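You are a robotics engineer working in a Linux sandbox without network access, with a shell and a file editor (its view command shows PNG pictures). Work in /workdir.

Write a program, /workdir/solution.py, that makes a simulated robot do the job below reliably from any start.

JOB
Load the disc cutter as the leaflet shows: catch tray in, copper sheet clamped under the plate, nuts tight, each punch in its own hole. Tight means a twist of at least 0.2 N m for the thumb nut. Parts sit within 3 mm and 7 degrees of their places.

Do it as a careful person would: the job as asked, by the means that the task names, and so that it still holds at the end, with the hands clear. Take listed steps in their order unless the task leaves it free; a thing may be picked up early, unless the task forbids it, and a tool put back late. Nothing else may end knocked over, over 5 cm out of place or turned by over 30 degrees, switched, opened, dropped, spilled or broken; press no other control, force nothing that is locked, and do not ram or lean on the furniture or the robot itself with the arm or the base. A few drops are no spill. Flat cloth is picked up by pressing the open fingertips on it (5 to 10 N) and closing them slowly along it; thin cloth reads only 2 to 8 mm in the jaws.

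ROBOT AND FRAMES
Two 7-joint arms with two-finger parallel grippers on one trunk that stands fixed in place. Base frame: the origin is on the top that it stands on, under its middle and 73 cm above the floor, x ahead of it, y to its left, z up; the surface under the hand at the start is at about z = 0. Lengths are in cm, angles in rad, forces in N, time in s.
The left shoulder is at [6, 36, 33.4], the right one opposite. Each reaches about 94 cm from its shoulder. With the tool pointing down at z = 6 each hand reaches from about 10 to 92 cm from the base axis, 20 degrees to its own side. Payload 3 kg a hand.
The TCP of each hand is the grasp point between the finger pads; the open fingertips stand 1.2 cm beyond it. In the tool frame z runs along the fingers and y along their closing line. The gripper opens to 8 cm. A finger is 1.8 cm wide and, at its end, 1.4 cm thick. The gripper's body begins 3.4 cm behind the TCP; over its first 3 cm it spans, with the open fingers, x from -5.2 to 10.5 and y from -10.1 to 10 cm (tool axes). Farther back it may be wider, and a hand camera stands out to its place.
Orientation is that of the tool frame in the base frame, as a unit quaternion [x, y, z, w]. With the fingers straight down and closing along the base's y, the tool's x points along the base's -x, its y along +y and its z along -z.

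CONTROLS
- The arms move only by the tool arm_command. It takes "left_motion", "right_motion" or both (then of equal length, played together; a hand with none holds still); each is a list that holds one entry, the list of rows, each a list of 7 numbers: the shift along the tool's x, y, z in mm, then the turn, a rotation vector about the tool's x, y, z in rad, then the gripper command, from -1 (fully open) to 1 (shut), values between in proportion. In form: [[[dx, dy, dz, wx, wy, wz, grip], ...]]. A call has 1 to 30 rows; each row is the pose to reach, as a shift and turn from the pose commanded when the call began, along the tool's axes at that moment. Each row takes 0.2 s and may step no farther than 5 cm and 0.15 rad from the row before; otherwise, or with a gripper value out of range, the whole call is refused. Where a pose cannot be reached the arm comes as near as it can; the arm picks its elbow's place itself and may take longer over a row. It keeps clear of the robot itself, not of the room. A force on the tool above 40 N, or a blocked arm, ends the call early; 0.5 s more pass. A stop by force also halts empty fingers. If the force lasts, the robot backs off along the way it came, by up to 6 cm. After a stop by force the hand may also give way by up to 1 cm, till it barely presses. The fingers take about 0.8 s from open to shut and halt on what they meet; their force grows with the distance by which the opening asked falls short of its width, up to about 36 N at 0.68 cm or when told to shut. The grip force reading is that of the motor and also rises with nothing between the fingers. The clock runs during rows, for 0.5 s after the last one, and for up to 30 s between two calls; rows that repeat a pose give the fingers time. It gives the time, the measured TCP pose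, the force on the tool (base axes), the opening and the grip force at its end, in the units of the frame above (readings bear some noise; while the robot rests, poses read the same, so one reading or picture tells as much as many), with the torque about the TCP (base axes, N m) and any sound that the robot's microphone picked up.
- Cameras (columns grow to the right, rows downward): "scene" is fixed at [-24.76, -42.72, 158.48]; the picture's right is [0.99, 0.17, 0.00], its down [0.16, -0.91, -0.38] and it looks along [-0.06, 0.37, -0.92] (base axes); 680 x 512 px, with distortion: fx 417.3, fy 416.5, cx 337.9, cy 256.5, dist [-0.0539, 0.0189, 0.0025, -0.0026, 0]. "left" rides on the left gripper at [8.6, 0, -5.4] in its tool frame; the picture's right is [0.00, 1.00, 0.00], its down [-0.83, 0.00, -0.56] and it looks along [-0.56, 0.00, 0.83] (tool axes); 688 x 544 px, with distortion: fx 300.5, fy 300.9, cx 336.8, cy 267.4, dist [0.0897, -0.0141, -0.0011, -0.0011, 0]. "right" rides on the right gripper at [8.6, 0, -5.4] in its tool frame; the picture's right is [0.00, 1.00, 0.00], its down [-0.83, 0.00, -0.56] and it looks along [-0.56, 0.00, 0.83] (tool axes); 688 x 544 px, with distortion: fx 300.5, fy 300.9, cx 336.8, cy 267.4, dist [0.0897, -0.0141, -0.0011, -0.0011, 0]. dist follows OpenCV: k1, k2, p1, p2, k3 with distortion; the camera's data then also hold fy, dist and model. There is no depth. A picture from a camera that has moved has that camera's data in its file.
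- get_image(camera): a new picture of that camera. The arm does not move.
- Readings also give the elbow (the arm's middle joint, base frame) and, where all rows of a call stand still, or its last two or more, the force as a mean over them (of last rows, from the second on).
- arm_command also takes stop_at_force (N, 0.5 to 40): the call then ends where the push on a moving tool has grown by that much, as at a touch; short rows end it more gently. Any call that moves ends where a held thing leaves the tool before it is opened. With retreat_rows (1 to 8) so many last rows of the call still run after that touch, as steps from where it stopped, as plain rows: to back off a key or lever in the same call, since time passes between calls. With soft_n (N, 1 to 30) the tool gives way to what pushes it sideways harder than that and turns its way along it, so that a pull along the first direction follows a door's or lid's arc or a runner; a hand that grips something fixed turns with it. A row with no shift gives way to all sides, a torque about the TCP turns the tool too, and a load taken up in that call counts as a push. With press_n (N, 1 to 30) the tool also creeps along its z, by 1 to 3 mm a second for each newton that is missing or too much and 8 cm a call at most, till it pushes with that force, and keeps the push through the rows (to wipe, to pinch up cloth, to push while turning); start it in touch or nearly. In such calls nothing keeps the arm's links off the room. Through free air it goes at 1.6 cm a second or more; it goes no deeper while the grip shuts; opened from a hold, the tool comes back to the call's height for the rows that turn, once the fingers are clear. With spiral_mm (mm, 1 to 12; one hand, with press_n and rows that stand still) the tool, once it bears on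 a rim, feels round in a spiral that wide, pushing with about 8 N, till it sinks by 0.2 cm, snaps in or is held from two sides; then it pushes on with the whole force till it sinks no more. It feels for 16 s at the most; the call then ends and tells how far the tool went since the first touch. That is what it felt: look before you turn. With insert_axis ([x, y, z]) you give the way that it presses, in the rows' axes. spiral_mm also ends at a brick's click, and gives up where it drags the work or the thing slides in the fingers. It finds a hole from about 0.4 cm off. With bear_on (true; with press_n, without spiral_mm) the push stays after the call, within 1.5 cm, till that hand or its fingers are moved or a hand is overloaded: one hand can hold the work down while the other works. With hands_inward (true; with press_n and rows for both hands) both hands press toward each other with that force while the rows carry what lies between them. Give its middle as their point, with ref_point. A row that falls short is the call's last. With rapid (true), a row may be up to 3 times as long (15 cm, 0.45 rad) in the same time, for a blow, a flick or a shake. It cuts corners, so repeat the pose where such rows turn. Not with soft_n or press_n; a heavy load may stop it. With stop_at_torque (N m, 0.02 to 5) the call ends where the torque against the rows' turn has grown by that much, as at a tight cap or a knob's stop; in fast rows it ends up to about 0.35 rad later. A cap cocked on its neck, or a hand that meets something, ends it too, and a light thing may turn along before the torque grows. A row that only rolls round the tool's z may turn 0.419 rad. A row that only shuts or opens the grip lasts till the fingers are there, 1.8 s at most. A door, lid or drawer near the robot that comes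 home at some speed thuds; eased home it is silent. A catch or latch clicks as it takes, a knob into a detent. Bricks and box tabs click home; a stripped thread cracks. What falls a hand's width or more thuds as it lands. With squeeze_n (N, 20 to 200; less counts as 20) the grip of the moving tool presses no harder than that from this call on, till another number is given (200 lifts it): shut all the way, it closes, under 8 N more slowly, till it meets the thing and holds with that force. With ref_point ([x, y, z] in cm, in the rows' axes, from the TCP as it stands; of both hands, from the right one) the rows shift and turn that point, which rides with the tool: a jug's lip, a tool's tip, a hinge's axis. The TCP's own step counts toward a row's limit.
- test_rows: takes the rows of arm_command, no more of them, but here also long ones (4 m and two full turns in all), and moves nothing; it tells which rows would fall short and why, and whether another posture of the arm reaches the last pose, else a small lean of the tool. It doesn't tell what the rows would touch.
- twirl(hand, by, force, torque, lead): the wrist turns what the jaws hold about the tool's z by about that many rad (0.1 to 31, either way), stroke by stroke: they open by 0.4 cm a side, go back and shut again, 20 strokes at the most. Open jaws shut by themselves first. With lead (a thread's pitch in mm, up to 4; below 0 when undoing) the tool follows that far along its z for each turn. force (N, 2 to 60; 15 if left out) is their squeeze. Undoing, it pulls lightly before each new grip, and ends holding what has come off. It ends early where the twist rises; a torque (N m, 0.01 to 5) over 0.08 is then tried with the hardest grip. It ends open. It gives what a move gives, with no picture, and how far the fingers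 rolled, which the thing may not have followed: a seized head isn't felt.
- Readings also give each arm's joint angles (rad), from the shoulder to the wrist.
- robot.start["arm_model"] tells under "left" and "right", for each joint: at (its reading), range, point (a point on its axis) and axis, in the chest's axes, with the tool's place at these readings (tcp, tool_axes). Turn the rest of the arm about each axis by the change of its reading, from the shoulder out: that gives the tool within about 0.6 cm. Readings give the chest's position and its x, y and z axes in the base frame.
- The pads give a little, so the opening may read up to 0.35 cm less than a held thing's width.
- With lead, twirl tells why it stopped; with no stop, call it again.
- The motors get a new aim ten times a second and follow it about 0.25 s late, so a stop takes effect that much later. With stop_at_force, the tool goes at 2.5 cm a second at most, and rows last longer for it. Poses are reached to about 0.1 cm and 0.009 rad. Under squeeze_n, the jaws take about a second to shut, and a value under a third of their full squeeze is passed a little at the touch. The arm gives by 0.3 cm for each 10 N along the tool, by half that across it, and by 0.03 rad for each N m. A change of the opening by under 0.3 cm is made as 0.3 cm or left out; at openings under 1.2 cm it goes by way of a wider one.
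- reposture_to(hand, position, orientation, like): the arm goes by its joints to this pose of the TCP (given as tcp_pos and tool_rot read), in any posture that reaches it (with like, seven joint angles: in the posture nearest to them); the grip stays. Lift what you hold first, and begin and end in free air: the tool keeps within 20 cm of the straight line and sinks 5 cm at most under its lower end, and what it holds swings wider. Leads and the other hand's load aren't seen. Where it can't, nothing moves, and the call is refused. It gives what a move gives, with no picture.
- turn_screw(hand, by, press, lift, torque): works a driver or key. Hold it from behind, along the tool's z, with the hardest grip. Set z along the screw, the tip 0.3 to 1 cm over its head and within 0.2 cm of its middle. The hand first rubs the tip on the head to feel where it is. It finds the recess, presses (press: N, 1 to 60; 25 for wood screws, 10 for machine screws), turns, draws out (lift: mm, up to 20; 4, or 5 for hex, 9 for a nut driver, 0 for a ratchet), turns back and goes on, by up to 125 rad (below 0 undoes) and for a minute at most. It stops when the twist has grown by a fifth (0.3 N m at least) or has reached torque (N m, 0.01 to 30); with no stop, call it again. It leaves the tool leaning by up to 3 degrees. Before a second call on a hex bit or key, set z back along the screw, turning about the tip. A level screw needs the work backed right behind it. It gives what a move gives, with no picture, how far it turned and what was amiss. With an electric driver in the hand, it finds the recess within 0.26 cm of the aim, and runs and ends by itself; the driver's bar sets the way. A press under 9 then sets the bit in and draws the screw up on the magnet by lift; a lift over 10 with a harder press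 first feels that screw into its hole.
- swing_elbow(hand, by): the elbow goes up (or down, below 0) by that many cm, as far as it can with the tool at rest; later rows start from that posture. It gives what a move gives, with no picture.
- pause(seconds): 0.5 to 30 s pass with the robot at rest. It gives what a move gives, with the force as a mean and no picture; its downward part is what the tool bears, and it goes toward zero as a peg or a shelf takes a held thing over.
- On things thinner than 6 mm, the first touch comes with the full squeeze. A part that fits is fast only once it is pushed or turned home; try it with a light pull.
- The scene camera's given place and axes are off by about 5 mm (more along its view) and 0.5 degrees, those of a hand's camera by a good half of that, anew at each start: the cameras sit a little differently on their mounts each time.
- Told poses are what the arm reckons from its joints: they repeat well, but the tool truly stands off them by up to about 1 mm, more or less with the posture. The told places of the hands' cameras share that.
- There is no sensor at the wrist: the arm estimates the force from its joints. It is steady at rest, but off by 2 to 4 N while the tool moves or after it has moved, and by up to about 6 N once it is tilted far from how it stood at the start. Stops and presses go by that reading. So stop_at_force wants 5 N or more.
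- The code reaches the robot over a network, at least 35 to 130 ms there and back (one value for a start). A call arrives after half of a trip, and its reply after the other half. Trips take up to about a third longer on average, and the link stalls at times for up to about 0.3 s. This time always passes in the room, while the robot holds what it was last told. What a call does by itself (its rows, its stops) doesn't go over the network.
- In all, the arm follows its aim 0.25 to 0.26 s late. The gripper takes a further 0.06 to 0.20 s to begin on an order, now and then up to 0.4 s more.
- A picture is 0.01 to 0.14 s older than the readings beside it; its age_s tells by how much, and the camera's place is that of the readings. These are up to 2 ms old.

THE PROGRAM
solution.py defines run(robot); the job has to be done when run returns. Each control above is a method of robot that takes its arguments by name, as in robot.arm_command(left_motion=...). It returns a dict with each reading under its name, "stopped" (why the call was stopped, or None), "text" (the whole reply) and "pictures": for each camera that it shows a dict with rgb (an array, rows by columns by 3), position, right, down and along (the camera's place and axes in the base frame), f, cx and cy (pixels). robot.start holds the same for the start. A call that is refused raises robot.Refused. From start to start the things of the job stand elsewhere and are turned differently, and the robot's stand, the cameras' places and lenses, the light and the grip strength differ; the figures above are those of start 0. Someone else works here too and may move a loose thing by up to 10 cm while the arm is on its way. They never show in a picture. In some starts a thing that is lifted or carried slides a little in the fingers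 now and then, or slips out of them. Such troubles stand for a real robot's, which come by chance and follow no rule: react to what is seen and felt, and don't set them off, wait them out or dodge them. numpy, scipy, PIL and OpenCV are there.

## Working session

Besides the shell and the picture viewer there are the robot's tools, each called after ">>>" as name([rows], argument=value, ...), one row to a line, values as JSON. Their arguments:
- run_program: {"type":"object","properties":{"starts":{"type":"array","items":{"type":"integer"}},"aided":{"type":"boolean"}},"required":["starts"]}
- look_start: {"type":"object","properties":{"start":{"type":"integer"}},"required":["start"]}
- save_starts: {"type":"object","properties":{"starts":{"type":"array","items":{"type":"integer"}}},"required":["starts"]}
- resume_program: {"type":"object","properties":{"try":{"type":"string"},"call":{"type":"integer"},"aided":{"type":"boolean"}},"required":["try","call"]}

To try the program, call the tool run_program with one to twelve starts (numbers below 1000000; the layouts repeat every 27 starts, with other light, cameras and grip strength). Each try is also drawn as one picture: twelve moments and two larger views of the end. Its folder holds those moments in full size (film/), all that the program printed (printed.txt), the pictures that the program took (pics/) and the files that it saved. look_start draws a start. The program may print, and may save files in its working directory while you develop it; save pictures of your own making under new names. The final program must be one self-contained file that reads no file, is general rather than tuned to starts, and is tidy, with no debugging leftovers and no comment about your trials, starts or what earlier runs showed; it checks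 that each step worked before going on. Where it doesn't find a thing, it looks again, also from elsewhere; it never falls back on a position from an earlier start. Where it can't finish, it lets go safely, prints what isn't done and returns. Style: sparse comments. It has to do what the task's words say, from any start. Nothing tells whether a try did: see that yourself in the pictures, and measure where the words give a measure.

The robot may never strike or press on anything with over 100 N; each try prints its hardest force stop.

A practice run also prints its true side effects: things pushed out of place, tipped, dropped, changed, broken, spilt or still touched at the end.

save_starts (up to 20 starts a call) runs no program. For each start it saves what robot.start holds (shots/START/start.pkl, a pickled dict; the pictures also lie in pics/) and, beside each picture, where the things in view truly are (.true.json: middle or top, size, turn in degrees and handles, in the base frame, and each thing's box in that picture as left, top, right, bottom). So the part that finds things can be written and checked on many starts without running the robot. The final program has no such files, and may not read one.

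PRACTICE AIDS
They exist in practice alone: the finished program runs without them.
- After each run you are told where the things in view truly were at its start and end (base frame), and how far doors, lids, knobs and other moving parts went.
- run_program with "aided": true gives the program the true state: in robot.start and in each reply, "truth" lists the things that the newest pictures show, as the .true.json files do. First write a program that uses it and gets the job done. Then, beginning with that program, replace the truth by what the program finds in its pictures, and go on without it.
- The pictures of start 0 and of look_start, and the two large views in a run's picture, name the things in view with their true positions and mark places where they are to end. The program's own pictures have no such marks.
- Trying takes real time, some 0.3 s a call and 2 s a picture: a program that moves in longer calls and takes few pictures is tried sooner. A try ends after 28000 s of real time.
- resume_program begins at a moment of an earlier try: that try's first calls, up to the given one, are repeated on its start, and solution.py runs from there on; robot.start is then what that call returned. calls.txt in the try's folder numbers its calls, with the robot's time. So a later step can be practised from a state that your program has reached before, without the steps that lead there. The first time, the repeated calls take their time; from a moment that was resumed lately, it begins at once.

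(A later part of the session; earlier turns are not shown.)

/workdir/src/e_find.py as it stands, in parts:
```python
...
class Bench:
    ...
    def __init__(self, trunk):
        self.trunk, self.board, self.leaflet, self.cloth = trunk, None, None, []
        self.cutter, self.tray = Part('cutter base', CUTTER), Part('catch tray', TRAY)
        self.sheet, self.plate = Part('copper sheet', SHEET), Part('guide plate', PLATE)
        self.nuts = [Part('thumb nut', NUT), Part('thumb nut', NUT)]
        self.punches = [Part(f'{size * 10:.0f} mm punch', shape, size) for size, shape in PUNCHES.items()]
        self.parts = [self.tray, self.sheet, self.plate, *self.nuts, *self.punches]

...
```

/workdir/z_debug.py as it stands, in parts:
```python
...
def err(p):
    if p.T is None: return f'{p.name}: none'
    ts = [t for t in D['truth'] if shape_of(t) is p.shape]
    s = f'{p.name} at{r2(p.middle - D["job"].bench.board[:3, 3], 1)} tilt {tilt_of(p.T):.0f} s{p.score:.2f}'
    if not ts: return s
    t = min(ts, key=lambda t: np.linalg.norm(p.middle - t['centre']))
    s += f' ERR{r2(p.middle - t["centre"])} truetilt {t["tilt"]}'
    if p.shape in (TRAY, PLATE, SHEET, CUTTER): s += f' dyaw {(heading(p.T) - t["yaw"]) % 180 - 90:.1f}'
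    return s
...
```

```bash
cd /workdir; cut -d']' -f2- runs/023_start7/log.txt | sed 's/ mm punch//; s/truetilt/tt/g' | cut -c1-175
```

```text
 MOVE 10 left final cost 0.0+0.0+1.3 pick yaw -45 lean -0  place yaw -90 lean 0 grip [0.0, 0.0, 4.3]
   track 10 at[10.0, 20.0, 3.5] tilt 0 s0.79 ERR[-0.09, -0.01, -0.04] tt 0
   track 10 at[10.1, 19.9, 3.5] tilt 0 s0.91 ERR[-0.03, -0.02, -0.01] tt 0
   sight 10 at[10.1, 19.9, 10.5] tilt 0 s0.91 ERR[-0.04, 0.01, -0.05] tt 0 change [0.03, -0.05, 0.02] 0.2 w 1.0 | cutter 
   sight 10 at[-0.1, 5.9, 14.8] tilt 0 s0.91 ERR[-0.08, 0.01, -0.01] tt 0 change [-0.04, -0.02, -0.01] -0.7 w 1.0 | cutter [-0.08, -0.02, -0.07] tt 0 dyaw -0.3
   sight 10 at[0.0, 5.8, 9.7] tilt 0 s0.91 ERR[-0.08, 0.01, 0.01] tt 1 change [-0.01, -0.01, 0.0] -0.1 w 1.0 | cutter [-0.09, -0.0, -0.02] tt 0 dyaw -0.4
   stop arm_command {'stop_at_force': 7} | row 17 (left hand): touch | tcp [0.18, 5.9, 9.6] F [-0.3, 2.5, 0.4] w 1.0 []
   stop arm_command {'stop_at_force': 7} | row 3 (left hand): touch | tcp [0.17, 5.9, 9.6] F [-0.5, 2.4, 0.9] w 1.0 []
   lower True short [0.04, -0.02, -0.02] F [-0.5, 2.4, 0.9]
   seat True 10 at[0.0, 5.8, 7.8] tilt 1 s0.67 ERR[-0.22, -0.02, -0.02] tt 0 rel [0.01, 5.9, 5.15]
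   -> DONE 10 at[0.0, 5.8, 7.8] tilt 1 s0.67 ERR[-0.22, -0.02, -0.02] tt 0
 MOVE 12 right final cost 0.0+0.0+1.0 pick yaw 90 lean 0  place yaw 90 lean -0 grip [0.0, 0.0, 4.3]
   track 12 at[10.0, -15.4, 3.5] tilt 0 s0.85 ERR[-0.11, 0.07, -0.02] tt 0
   track 12 at[10.0, -15.4, 3.6] tilt 0 s0.78 ERR[-0.11, 0.05, 0.01] tt 0
   sight 12 at[9.9, -15.4, 10.6] tilt 0 s0.78 ERR[-0.15, 0.06, 0.01] tt 0 change [0.01, 0.05, 0.0] 0.0 w 1.2 | cutter 
   sight 12 at[-0.1, 4.0, 14.9] tilt 0 s0.78 ERR[-0.1, 0.06, -0.02] tt 0 change [-0.01, 0.0, 0.01] -0.2 w 1.2 | cutter [-0.07, -0.0, -0.04] tt 0 dyaw -0.1
   sight 12 at[0.1, 4.0, 9.6] tilt 0 s0.78 ERR[-0.13, 0.08, -0.02] tt 0 change [0.01, 0.0, -0.0] 0.5 w 1.2 | cutter [-0.09, -0.02, -0.03] tt 0 dyaw -0.1
   stop arm_command {'stop_at_force': 7} | row 21 (right hand): touch | tcp [0.1, 4.08, 9.52] F [-0.7, 0.1, -2.6] w 1.2 []
   stop arm_command {'stop_at_force': 7} | row 4 (right hand): touch | tcp [0.07, 4.08, 9.52] F [-2.3, 1.2, -2.3] w 1.2 []
   lower True short [-0.01, 0.02, -0.01] F [-2.3, 1.2, -2.3]
   seat True 12 at[0.1, 4.0, 7.9] tilt 0 s0.78 ERR[-0.16, 0.06, -0.0] tt 0 rel [-0.0, 4.08, 5.2]
   seat True 10 at[0.0, 5.8, 7.9] tilt 1 s0.61 ERR[-0.18, -0.02, 0.04] tt 0 rel [-0.0, 5.91, 5.25]
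   -> DONE 12 at[0.1, 4.0, 7.9] tilt 0 s0.78 ERR[-0.16, 0.06, -0.0] tt 0
 MOVE 14 left final cost 3.9+0.2+0.6 pick yaw 180 lean 15 RELAY place yaw 90 lean -0 grip [-0.88, 0.0, 1.24]
   track 14 at[-12.9, -11.9, 0.7] tilt 90 s0.80 ERR[-0.16, -0.02, -0.06] tt 90
   track 14 at[-12.9, -11.9, 0.7] tilt 90 s0.39 ERR[-0.16, -0.05, -0.02] tt 90
 TROUBLE the 14 is not where it was
 SURVEY cutter base at[0.0, -0.1, 4.5] tilt 0 s0.00 ERR[-0.08, -0.02, -0.03] tt 0 dyaw -0.1 leaflet [18.1, -1.0]
     14 at[-12.9, -11.9, 0.8] tilt 90 s0.56 ERR[-0.14, -0.03, -0.01] tt 90
     16 at[-14.2, 16.5, 2.7] tilt 0 s0.73 ERR[-0.18, 0.01, 0.0] tt 0
     19 at[5.8, -24.8, 3.5] tilt 0 s0.59 ERR[-0.06, 0.01, -0.07] tt 0
     22 at[-21.5, -4.5, 2.7] tilt 0 s0.80 ERR[-0.12, -0.01, 0.0] tt 0
 MOVE 14 left final cost 3.9+0.2+0.6 pick yaw 180 lean 15 RELAY place yaw 90 lean -0 grip [-0.88, 0.0, 1.24]
   track 14 at[-13.0, -11.9, 0.7] tilt 90 s0.79 ERR[-0.18, -0.02, -0.07] tt 90
   track 14 at[-13.0, -11.9, 0.7] tilt 90 s0.08 ERR[3.41, -7.82, -0.1] tt 90
 TROUBLE the 14 is not where it was
 SURVEY cutter base at[0.0, -0.0, 4.5] tilt 0 s0.00 ERR[-0.08, -0.02, -0.03] tt 0 dyaw -0.1 leaflet [18.1, -1.0]
     14 at[-16.5, -4.0, 0.8] tilt 90 s0.71 ERR[-0.1, 0.02, -0.01] tt 90
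     16 at[-14.2, 16.5, 2.7] tilt 0 s0.74 ERR[-0.16, 0.02, 0.0] tt 0
     19 at[5.8, -24.8, 3.5] tilt 0 s0.61 ERR[-0.06, -0.02, -0.07] tt 0
     22 at[-21.5, -4.4, 2.7] tilt 0 s0.77 ERR[-0.1, 0.01, 0.0] tt 0
 MOVE 14 right final cost 3.2+1.0+1.0 pick yaw 138 lean 0 RELAY place yaw 90 lean -0 grip [-0.72, 0.0, 1.45]
   track 14 at[-16.5, -4.0, 0.7] tilt 90 s0.59 ERR[-0.14, 0.07, -0.07] tt 90
   track 14 at[-16.5, -4.0, 0.8] tilt 90 s0.34 ERR[-0.11, 0.03, 0.03] tt 90
 TROUBLE the 14 is not where it was
 SURVEY cutter base at[0.0, -0.0, 4.5] tilt 0 s0.00 ERR[-0.08, -0.01, -0.05] tt 0 dyaw -0.1 leaflet [18.1, -1.0]
     14 at[-16.5, -4.0, 0.8] tilt 90 s0.66 ERR[-0.11, 0.03, -0.0] tt 90
     16 at[-14.2, 16.5, 2.7] tilt 0 s0.74 ERR[-0.17, 0.04, 0.0] tt 0
     19 at[5.8, -24.9, 3.5] tilt 0 s0.61 ERR[-0.07, -0.04, -0.08] tt 0
     22 at[-21.5, -4.4, 2.7] tilt 0 s0.78 ERR[-0.11, -0.0, 0.0] tt 0
 MOVE 14 right final cost 3.2+1.0+1.0 pick yaw 138 lean 0 RELAY place yaw 90 lean -0 grip [-0.72, 0.0, 1.45]
   track 14 at[-16.5, -4.0, 0.7] tilt 90 s0.59 ERR[-0.11, 0.05, -0.05] tt 90
   track 14 at[-16.5, -4.0, 0.8] tilt 90 s0.38 ERR[-0.1, 0.02, 0.0] tt 90
 TROUBLE the 14 is not where it was
 SURVEY cutter base at[0.0, -0.0, 4.5] tilt 0 s0.00 ERR[-0.08, -0.01, -0.05] tt 0 dyaw -0.1 leaflet [18.1, -1.0]
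     14 at[-16.5, -4.0, 0.8] tilt 90 s0.68 ERR[-0.12, 0.04, -0.01] tt 90
     16 at[-14.2, 16.5, 2.7] tilt 0 s0.74 ERR[-0.15, 0.03, 0.0] tt 0
     19 at[5.8, -24.8, 3.5] tilt 0 s0.59 ERR[-0.07, -0.01, -0.08] tt 0
     22 at[-21.5, -4.4, 2.7] tilt 0 s0.79 ERR[-0.11, 0.01, 0.0] tt 0
 MOVE 14 right final cost 3.2+1.0+1.0 pick yaw 138 lean 0 RELAY place yaw 90 lean -0 grip [-0.72, 0.0, 1.45]
   track 14 at[-16.5, -4.0, 0.7] tilt 90 s0.61 ERR[-0.11, 0.04, -0.06] tt 90
   track 14 at[-16.5, -4.0, 0.8] tilt 90 s0.39 ERR[-0.08, 0.0, 0.04] tt 90
 TROUBLE the 14 is not where it was
 END
```

```bash
cd /workdir && ls && wc -l src/*.py && cat dev.sh build.sh && cat src/a_head.py src/b_arm.py src/c_view.py
```

```text
bench0.pkl
bench1.pkl
bench10.pkl
bench11.pkl
bench13.pkl
bench21.pkl
bench25.pkl
bench26.pkl
bench29.pkl
bench4.pkl
bench44.pkl
bench5.pkl
bench7.pkl
build.sh
c3.pkl
dev.py
dev.sh
e1.py
e2.py
e3.py
e4.py
e5.py
e6.py
e7.py
ed.py
ehead.py
g1.py
g2.py
g3.py
g4.py
g5.py
k1.py
k2.py
lib.py
mkbench.py
mkexp.py
mkstate.py
o1.txt
o2.txt
pics
runs
s1.py
shots
show.py
solution.py
src
start0
state.pkl
summ.py
summ2.py
t.py
tdry.py
tf.sh
tfind.py
v.png
x1.py
x2.py
x3.py
x4.py
x5.py
xlib.py
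z_debug.py
  179 src/a_head.py
   92 src/b_arm.py
   97 src/c_view.py
  180 src/d_fit.py
  383 src/e_find.py
  103 src/f_drive.py
  145 src/g_plan.py
  331 src/h_moves.py
  421 src/i_job.py
 1931 total
#!/bin/bash
cd /workdir; ./build.sh src/*.py z_debug.py "$@"; python3 -m pyflakes solution.py 2>/dev/null | head; python3 -c "import ast;ast.parse(open('solution.py').read())"
#!/bin/bash
cat "$@" > /workdir/solution.py
"""Loads a disc cutter: catch tray, copper sheet, guide plate, two thumb nuts and six punches.

Lengths are in cm. Every part is found with the hand cameras, and each grasp is chosen with a
model of the arms and of what stands on the bench.
"""
import copy
import functools
import itertools
import math

import cv2
import numpy as np
from scipy import ndimage
from scipy.optimize import linear_sum_assignment
from scipy.sparse.csgraph import dijkstra
from scipy.spatial.transform import Rotation

HANDS = ('left', 'right')
X, Y, Z = np.eye(3)
NOTHING = np.zeros((0, 3))

# The cutter's frame: origin on the bench under the base, x toward the back stop, y toward the small holes.
BOARD_TOP, SLOT_FLOOR, DIE_TOP, STUD_TOP = 0.9, 1.2, 5.1, 8.0
SHEET_TOP, PLATE_TOP = 5.2, 6.4
STUD_Y = 8.6
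HOLE_Y = {1.0: 5.9, 1.2: 4.1, 1.4: 2.1, 1.6: -0.1, 1.9: -2.55, 2.2: -5.3}
PUNCH_LENGTH, NUT_RADIUS, NUT_HEIGHT = 5.2, 1.3, 1.5
TAB_X, TRAY_RUN, NUT_DROP = -4.85, 6.3, 0.8
FINGERTIP, HOVER = 1.2, 7.0


class Trouble(Exception):
    """A step did not come off; the caller may look again and retry."""


# ---------------------------------------------------------------- geometry

def turn(axis, degrees):
    return cv2.Rodrigues(np.asarray(axis, float) * math.radians(degrees))[0]


def unit(v):
    return np.asarray(v, float) / np.maximum(np.linalg.norm(v, axis=-1, keepdims=True), 1e-9)


def ramp(value, zero, one):
    return np.clip((value - zero) / (one - zero), 0, 1)


def pose(position=(0, 0, 0), axes=None):
    T = np.eye(4)
    T[:3, 3] = position
    if axes is not None:
        T[:3, :3] = axes
    return T


def twisted(x):
    """The pose for a shift and a rotation vector."""
    return pose(x[:3], cv2.Rodrigues(np.array(x[3:6], float))[0])


def apply(T, points):
    return np.asarray(points, float) @ T[:3, :3].T + T[:3, 3]


def inverse(T):
    return pose(-T[:3, :3].T @ T[:3, 3], T[:3, :3].T)


def moved(T, shift):
    return pose(T[:3, 3] + shift, T[:3, :3])


def rotvec(R):
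    return Rotation.from_matrix(R).as_rotvec()


def heading(T):
    return math.degrees(math.atan2(T[1, 0], T[0, 0]))


def tilt_of(T):
    return math.degrees(math.acos(np.clip(T[2, 2], -1, 1)))


def upright(T):
    return pose(T[:3, 3], turn(Z, heading(T)))


def swing_onto(a, b):
    """The shortest turn that takes direction a to direction b."""
    hinge = np.cross(unit(a), unit(b))
    return turn(unit(hinge) if hinge.any() else X, math.degrees(math.acos(np.clip(unit(a) @ unit(b), -1, 1))))


def tool_axes(yaw, lean=0.0):
    """Fingers down with the camera facing along yaw; a positive lean lifts the camera's side."""
    return turn(Z, yaw) @ turn(Y, lean) @ np.diag([-1.0, 1.0, -1.0])


def box_surface(low, high, step):
    ticks = [np.linspace(a, b, max(2, math.ceil((b - a) / step) + 1)) for a, b in zip(low, high)]
    grid = np.stack(np.meshgrid(*ticks, indexing='ij'), -1).reshape(-1, 3)
    return grid[(np.isclose(grid, low) | np.isclose(grid, high)).any(1)]


class Solid:
    """A box, or a cylinder along z, given by its bounds in a frame."""

    def __init__(self, T, low, high, round_=False):
        low, high = np.array(low, float), np.array(high, float)
        self.T, self.half, self.round = T @ pose((low + high) / 2), (high - low) / 2, round_

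    def placed(self, T):
        return Solid(T @ self.T, -self.half, self.half, self.round)

    def grown(self, margin):
        return Solid(self.T, -self.half - margin, self.half + margin, self.round)

    def distance(self, points):
        local = np.abs((points - self.T[:3, 3]) @ self.T[:3, :3])
        if self.round:
            d = np.stack([np.hypot(local[..., 0], local[..., 1]) - self.half[0], local[..., 2] - self.half[2]], -1)
        else:
            d = local - self.half
        return np.linalg.norm(np.maximum(d, 0), axis=-1) + np.minimum(d.max(-1), 0)

    def surface(self, step=0.7):
        points = box_surface(-self.half, self.half, step)
        if self.round:
            radius = np.maximum(np.hypot(points[:, 0], points[:, 1]), self.half[0])
            points[:, :2] *= (self.half[0] / radius)[:, None]
        return apply(self.T, points)


def block(x0, x1, y0, y1, z0, z1):
    return Solid(pose(), (x0, y0, z0), (x1, y1, z1))


def rod(T, radius, z0, z1):
    return Solid(T, (-radius, -radius, z0), (radius, radius, z1), True)


def hidden(points, eye, solids):
    """Which of the points (n, 3) the solids hide from the eye."""
    if not len(solids):
        return np.zeros(len(points), bool)
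    frames = np.array([solid.T for solid in solids])
    half = np.array([solid.half * ([0.92, 0.92, 1] if solid.round else 1) for solid in solids])[:, None] - 0.03
    start = (points - frames[:, None, :3, 3]) @ frames[:, :3, :3]
    way = (eye - points) @ frames[:, :3, :3] + 1e-9
    enter, leave = (-np.sign(way) * half - start) / way, (np.sign(way) * half - start) / way
    near = np.maximum(np.maximum(enter[..., 0], enter[..., 1]), enter[..., 2])
    far = np.minimum(np.minimum(leave[..., 0], leave[..., 1]), leave[..., 2])
    return ((near < far) & (far > 0) & (near < 1)).any(0)


def gap(points, solids, radii=0.0, most=7.0):
    """Least distance from each set of points (..., n, 3), taken as spheres, to the solids, up to most."""
    flat, radii = points.reshape(-1, 3), np.broadcast_to(radii, points.shape[:-1]).ravel()
    least, far = np.full(len(flat), float(most)), most + radii.max(initial=0)
    x, y, z = np.ascontiguousarray(flat.T)
    for solid in solids:
        (cx, cy, cz), (ex, ey, ez) = solid.T[:3, 3], np.abs(solid.T[:3, :3]) @ solid.half + far
        near = np.flatnonzero((z < cz + ez) & (np.abs(x - cx) < ex) & (np.abs(y - cy) < ey))
        if len(near):
            least[near] = np.minimum(least[near], solid.distance(flat[near]) - radii[near])
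    return least.reshape(points.shape[:-1]).min(-1, initial=most)


def carried(frames, points):
    """The points as they lie in each of several frames."""
    return points @ frames[..., :3, :3].swapaxes(-1, -2) + frames[..., None, :3, 3]


def apart(A, B):
    """The distance and the angle in degrees between two poses."""
    return np.linalg.norm(A[:3, 3] - B[:3, 3]), math.degrees(np.linalg.norm(rotvec(A[:3, :3].T @ B[:3, :3])))

# ---------------------------------------------------------------- the arms

CAMERA = (8.6, 0, -5.4)
BODY_BLOCKS = [block(-2.1, 2.1, -10.2, 10.2, -5.0, -3.4), block(-3.2, 3.2, -10.4, 10.4, -12.5, -6.0),
               block(-5.3, -2.0, -1.9, 1.9, -8.5, -4.2), block(6.9, 11.3, -2.0, 2.0, -9.5, -4.2),
               block(3.2, 9.0, -1.2, 1.2, -12.0, -8.0)]
FINGER_BLOCKS = [block(-0.9, 0.9, 0, 1.45, -0.7, FINGERTIP), block(-1.0, 1.0, 0.3, 2.1, -2.0, -0.7),
                 block(-1.1, 1.1, 0.3, 2.7, -3.4, -2.0)]
HAND_BODY = np.concatenate([solid.surface(step) for solid, step in zip(BODY_BLOCKS, (0.9, 1.7, 1.1, 1.1, 2.0))])
FINGER = np.concatenate([solid.surface(step) for solid, step in zip(FINGER_BLOCKS, (0.5, 0.7, 0.8))])


def finger_points(width):
    one = FINGER + np.multiply.outer(width, Y / 2)[..., None, :]
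    return np.concatenate([one, one * [1, -1, 1]], -2)


def hand_points(width):
    return np.concatenate([HAND_BODY, finger_points(width)])


def hand_solids(width):
    sides = [pose(axes=turn(Z, angle)) @ pose(Y * width / 2) for angle in (0, 180)]
    return BODY_BLOCKS + [solid.placed(side) for side in sides for solid in FINGER_BLOCKS]


class Chain:
    """Kinematics of one arm, for many postures at once."""

    RADII = np.array([6.5, 6.3, 6.3, 6.0, 5.5, 5.0, 5.0, 5.3, 5.3, 5.0, 4.8])

    def __init__(self, model, chest):
        self.at = np.array(model['at'])
        self.low, self.high = np.array(model['range']).T
        self.middle = (self.low + self.high) / 2
        self.point = apply(chest, model['point'])
        self.axis = np.array([chest[:3, :3] @ unit(a) for a in model['axis']])
        self.tool = chest @ pose(model['tcp'], Rotation.from_matrix(np.array(model['tool_axes']).T).as_matrix())
        self.shoulder = self.point[0]

    def forward(self, q):
        """Tool poses, and a point on and the direction of each joint's axis."""
        T = np.tile(np.eye(4), (len(q), 1, 1))
        points, axes = [], []
        for i, (point, axis) in enumerate(zip(self.point, self.axis)):
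            points.append(T[:, :3, :3] @ point + T[:, :3, 3])
            axes.append(T[:, :3, :3] @ axis)
            step = np.tile(np.eye(4), (len(q), 1, 1))
            step[:, :3, :3] = Rotation.from_rotvec(np.outer(q[:, i] - self.at[i], axis)).as_matrix()
            step[:, :3, 3] = point - step[:, :3, :3] @ point
            T = T @ step
        return T @ self.tool, np.stack(points, 1), np.stack(axes, 1)

    def solve(self, goals, q, hold_elbow=False, rounds=14):
        """Postures for the goals from first guesses q, and the room left to the joints' ends (< 0: no way)."""
        q = np.array(q, float)
        for _ in range(rounds):
            T, points, axes = self.forward(q)
            error = np.c_[(goals[:, :3, 3] - T[:, :3, 3]) / 30, rotvec(goals[:, :3, :3] @ T[:, :3, :3].swapaxes(1, 2))]
            J = np.concatenate([np.cross(axes, T[:, None, :3, 3] - points) / 30, axes], 2)
            if hold_elbow:
                J[:, 2] = 0
            step = (J @ np.linalg.solve(J.swapaxes(1, 2) @ J + 1e-3 * np.eye(6), error[..., None]))[..., 0]
            q += step / np.maximum(np.abs(step).max(1, keepdims=True) / 0.5, 1)
            if hold_elbow:
                q[:, 6] = (q[:, 6] - self.middle[6] + np.pi) % (2 * np.pi) - np.pi + self.middle[6]
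        room = np.minimum(q - self.low, self.high - q) * [1, 1, 1, 2, 1, 1, 1]
        return q, np.where(np.linalg.norm(error, axis=1) < 0.003, room.min(1), -1)

    def guess(self, goals, twist):
        """Elbow-up postures facing the goals, with the upper arm's joint set to twist."""
        reach = goals[:, :3, 3] - 20 * goals[:, :3, 2] - self.shoulder
        facing = np.arctan2(reach[:, 1], reach[:, 0]) * np.sign(self.axis[0, 2])
        q = np.tile([0, 0.05, 0, 2.4, 0, 0.7, 0], (len(goals), 1))
        q[:, 2] = twist
        q[:, 0] = facing - q[:, 2]
        T, _, axes = self.forward(q)
        a, b = T[:, :3, 1], goals[:, :3, 1]
        q[:, 6] = np.arctan2((np.cross(a, b) * axes[:, 6]).sum(1), (a * b).sum(1))
        return q

    def spheres(self, q):
        """Tool poses, and the centres of spheres that cover the links from the upper arm to the flange."""
        _, p, a = found = self.forward(q)
        back = -found[0][:, :3, 2]
        fore = p[:, 4] - p[:, 3]
        return found[0], np.stack([
            (p[:, 1] + 2 * p[:, 2]) / 3, p[:, 3] + 6.5 * a[:, 3], p[:, 3] - 6.5 * a[:, 3], p[:, 3] + 0.35 * fore,
            p[:, 3] + 0.65 * fore, p[:, 4] + 7 * a[:, 5], p[:, 4] - 7 * a[:, 5], p[:, 4], p[:, 6] + 14 * back,
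            p[:, 6] + 7 * back, p[:, 6] + 2 * back], 1)


# ---------------------------------------------------------------- pictures

class Lens:
    """What is learnt about a hand camera: the correction to its mount, and how the bare bench looks in it."""

    def __init__(self):
        self.mount, self.white = np.zeros(6), None


class View:
    """One picture of a hand camera."""

    def __init__(self, picture, lens, tool, width):
        axes = np.array([picture['right'], picture['down'], picture['along']], float).T
        self.told = pose(picture['position'], Rotation.from_matrix(axes).as_matrix())
        self.lens, self.tool, self.width, self.tints = lens, tool, width, {}
        self.focal = np.array([picture['f'], picture.get('fy', picture['f'])], float)
        self.centre = np.array([picture['cx'], picture['cy']], float)
        self.dist = np.array(picture.get('dist', np.zeros(5)), float)
        self.rgb = np.asarray(picture['rgb'], np.uint8)
        self.free = np.zeros(self.rgb.shape[:2], np.uint8)
        self.free[4:int(self.centre[1] + 0.78 * self.focal[1]), 4:-4] = 1
        for side in (1, -1):
            finger = (FINGER + Y * width / 2) * [1, side, 1]
            for part in (finger[:, 2] >= -0.7, finger[:, 2] <= -0.7):
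                hull = cv2.convexHull(self.project(apply(tool, finger[part])).round().astype(np.int32))
                cv2.fillConvexPoly(self.free, hull, 0)
                cv2.polylines(self.free, [hull], True, 0, 8 if lens.mount.any() else 20)
        smooth = cv2.GaussianBlur(self.rgb.astype(np.float32), (0, 0), 0.7)
        if lens.white is None:
            bench = self.project(np.stack(np.meshgrid(np.arange(8, 45), np.arange(-45, 45), 0), -1).reshape(-1, 3))
            colours = sample(smooth, bench[self.shows(bench)])
            lens.white = np.median(colours[colours.sum(1) > np.percentile(colours.sum(1), 55)], 0)
        self.balanced = (smooth + 4) / (lens.white + 4)
        patch = cv2.blur(self.balanced[10:300], (1, 3))
        self.noise = np.median(np.linalg.norm(np.gradient(patch, axis=1), axis=2) / np.sqrt(patch.mean(2) + 0.05))

    def shows(self, pixels):
        return sample(self.free, pixels, cv2.INTER_NEAREST) > 0

    def tint(self, name):
        """How much each pixel looks like the named material, from 0 to 1."""
        if name not in self.tints:
            tone = np.log(cv2.GaussianBlur(self.balanced, (0, 0), 0.7))
            light, red, blue = tone.sum(2) / 3, tone[..., 0] - tone[..., 1], tone[..., 2] - tone[..., 1]
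            if name == 'green':
                value = ramp(red, -0.1, -0.2) * ramp(blue, 0.15, 0.05)
            elif name == 'blue':
                value = ramp(red, -0.08, -0.16) * ramp(blue, 0.12, 0.22)
            elif name == 'red':
                value = ramp(red + blue, 0.25, 0.5) * ramp(red, 0.25, 0.4)
            elif name == 'copper':
                value = ramp(red, 0.2, 0.33) * ramp(red + blue, 0.4, 0.25)
                value = np.maximum(value, ramp(light, 0.22, 0.36))
            elif name == 'brass':
                value = ramp(blue, -0.16, -0.32) * ramp(red, 0.36, 0.26)
            else:
                size = int(np.clip(3.2 * self.focal[0] / (self.eye[2] - 3), 25, 110))
                around = cv2.morphologyEx(tone[..., 1], cv2.MORPH_CLOSE, np.ones((size, size), np.uint8))
                on_board = ramp(cv2.blur(self.tint('green'), (size, size)), 0.2, 0.4)
                on_board *= ramp(np.abs(red + 0.02), 0.22, 0.12) * ramp(np.abs(blue - 0.05), 0.24, 0.14)
                grey = np.maximum(ramp(np.abs(red - 0.08), 0.32, 0.22), ramp(light, -1.25, -1.55) * ramp(red, 0.3, 0.2))
                sunk = ramp(around - tone[..., 1], 0.3, 0.7) * grey * ramp(blue, 0.3, 0.2)
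                value = np.maximum(on_board, sunk) * ramp(light, -0.3, -0.65)
            self.tints[name] = value.astype(np.float32)
        return self.tints[name]

    def camera(self, mount=None):
        mount = self.lens.mount if mount is None else mount
        return self.told @ twisted(mount)

    @property
    def eye(self):
        return self.camera()[:3, 3]

    def project(self, points, mount=None):
        """Pixels of points; those behind or far beside the camera land outside the picture."""
        camera = self.camera(mount)
        x, y, z = np.tensordot(camera[:3, :3].T, points - camera[:3, 3], (1, -1))
        depth = np.maximum(z, np.sqrt(x * x + y * y) / 2 + 1e-6)
        x, y = x / depth, y / depth
        k1, k2, p1, p2, k3 = self.dist
        r = x * x + y * y
        scale = 1 + r * (k1 + r * (k2 + r * k3))
        return np.stack([(x * scale + 2 * p1 * x * y + p2 * (r + 2 * x * x)) * self.focal[0] + self.centre[0],
                         (y * scale + p1 * (r + 2 * y * y) + 2 * p2 * x * y) * self.focal[1] + self.centre[1]], -1)


def sample(image, pixels, mode=cv2.INTER_LINEAR):
    """Values of an image at an array of pixels; zero outside."""
    flat = np.asarray(pixels, np.float32).reshape(-1, 2)
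    padded = np.zeros((len(flat) // 128 + 1, 128, 2), np.float32)
    padded.reshape(-1, 2)[:len(flat)] = flat
    values = cv2.remap(image, padded, None, mode).reshape((-1,) + image.shape[2:])
    return values[:len(flat)].reshape(np.shape(pixels)[:-1] + image.shape[2:])
```

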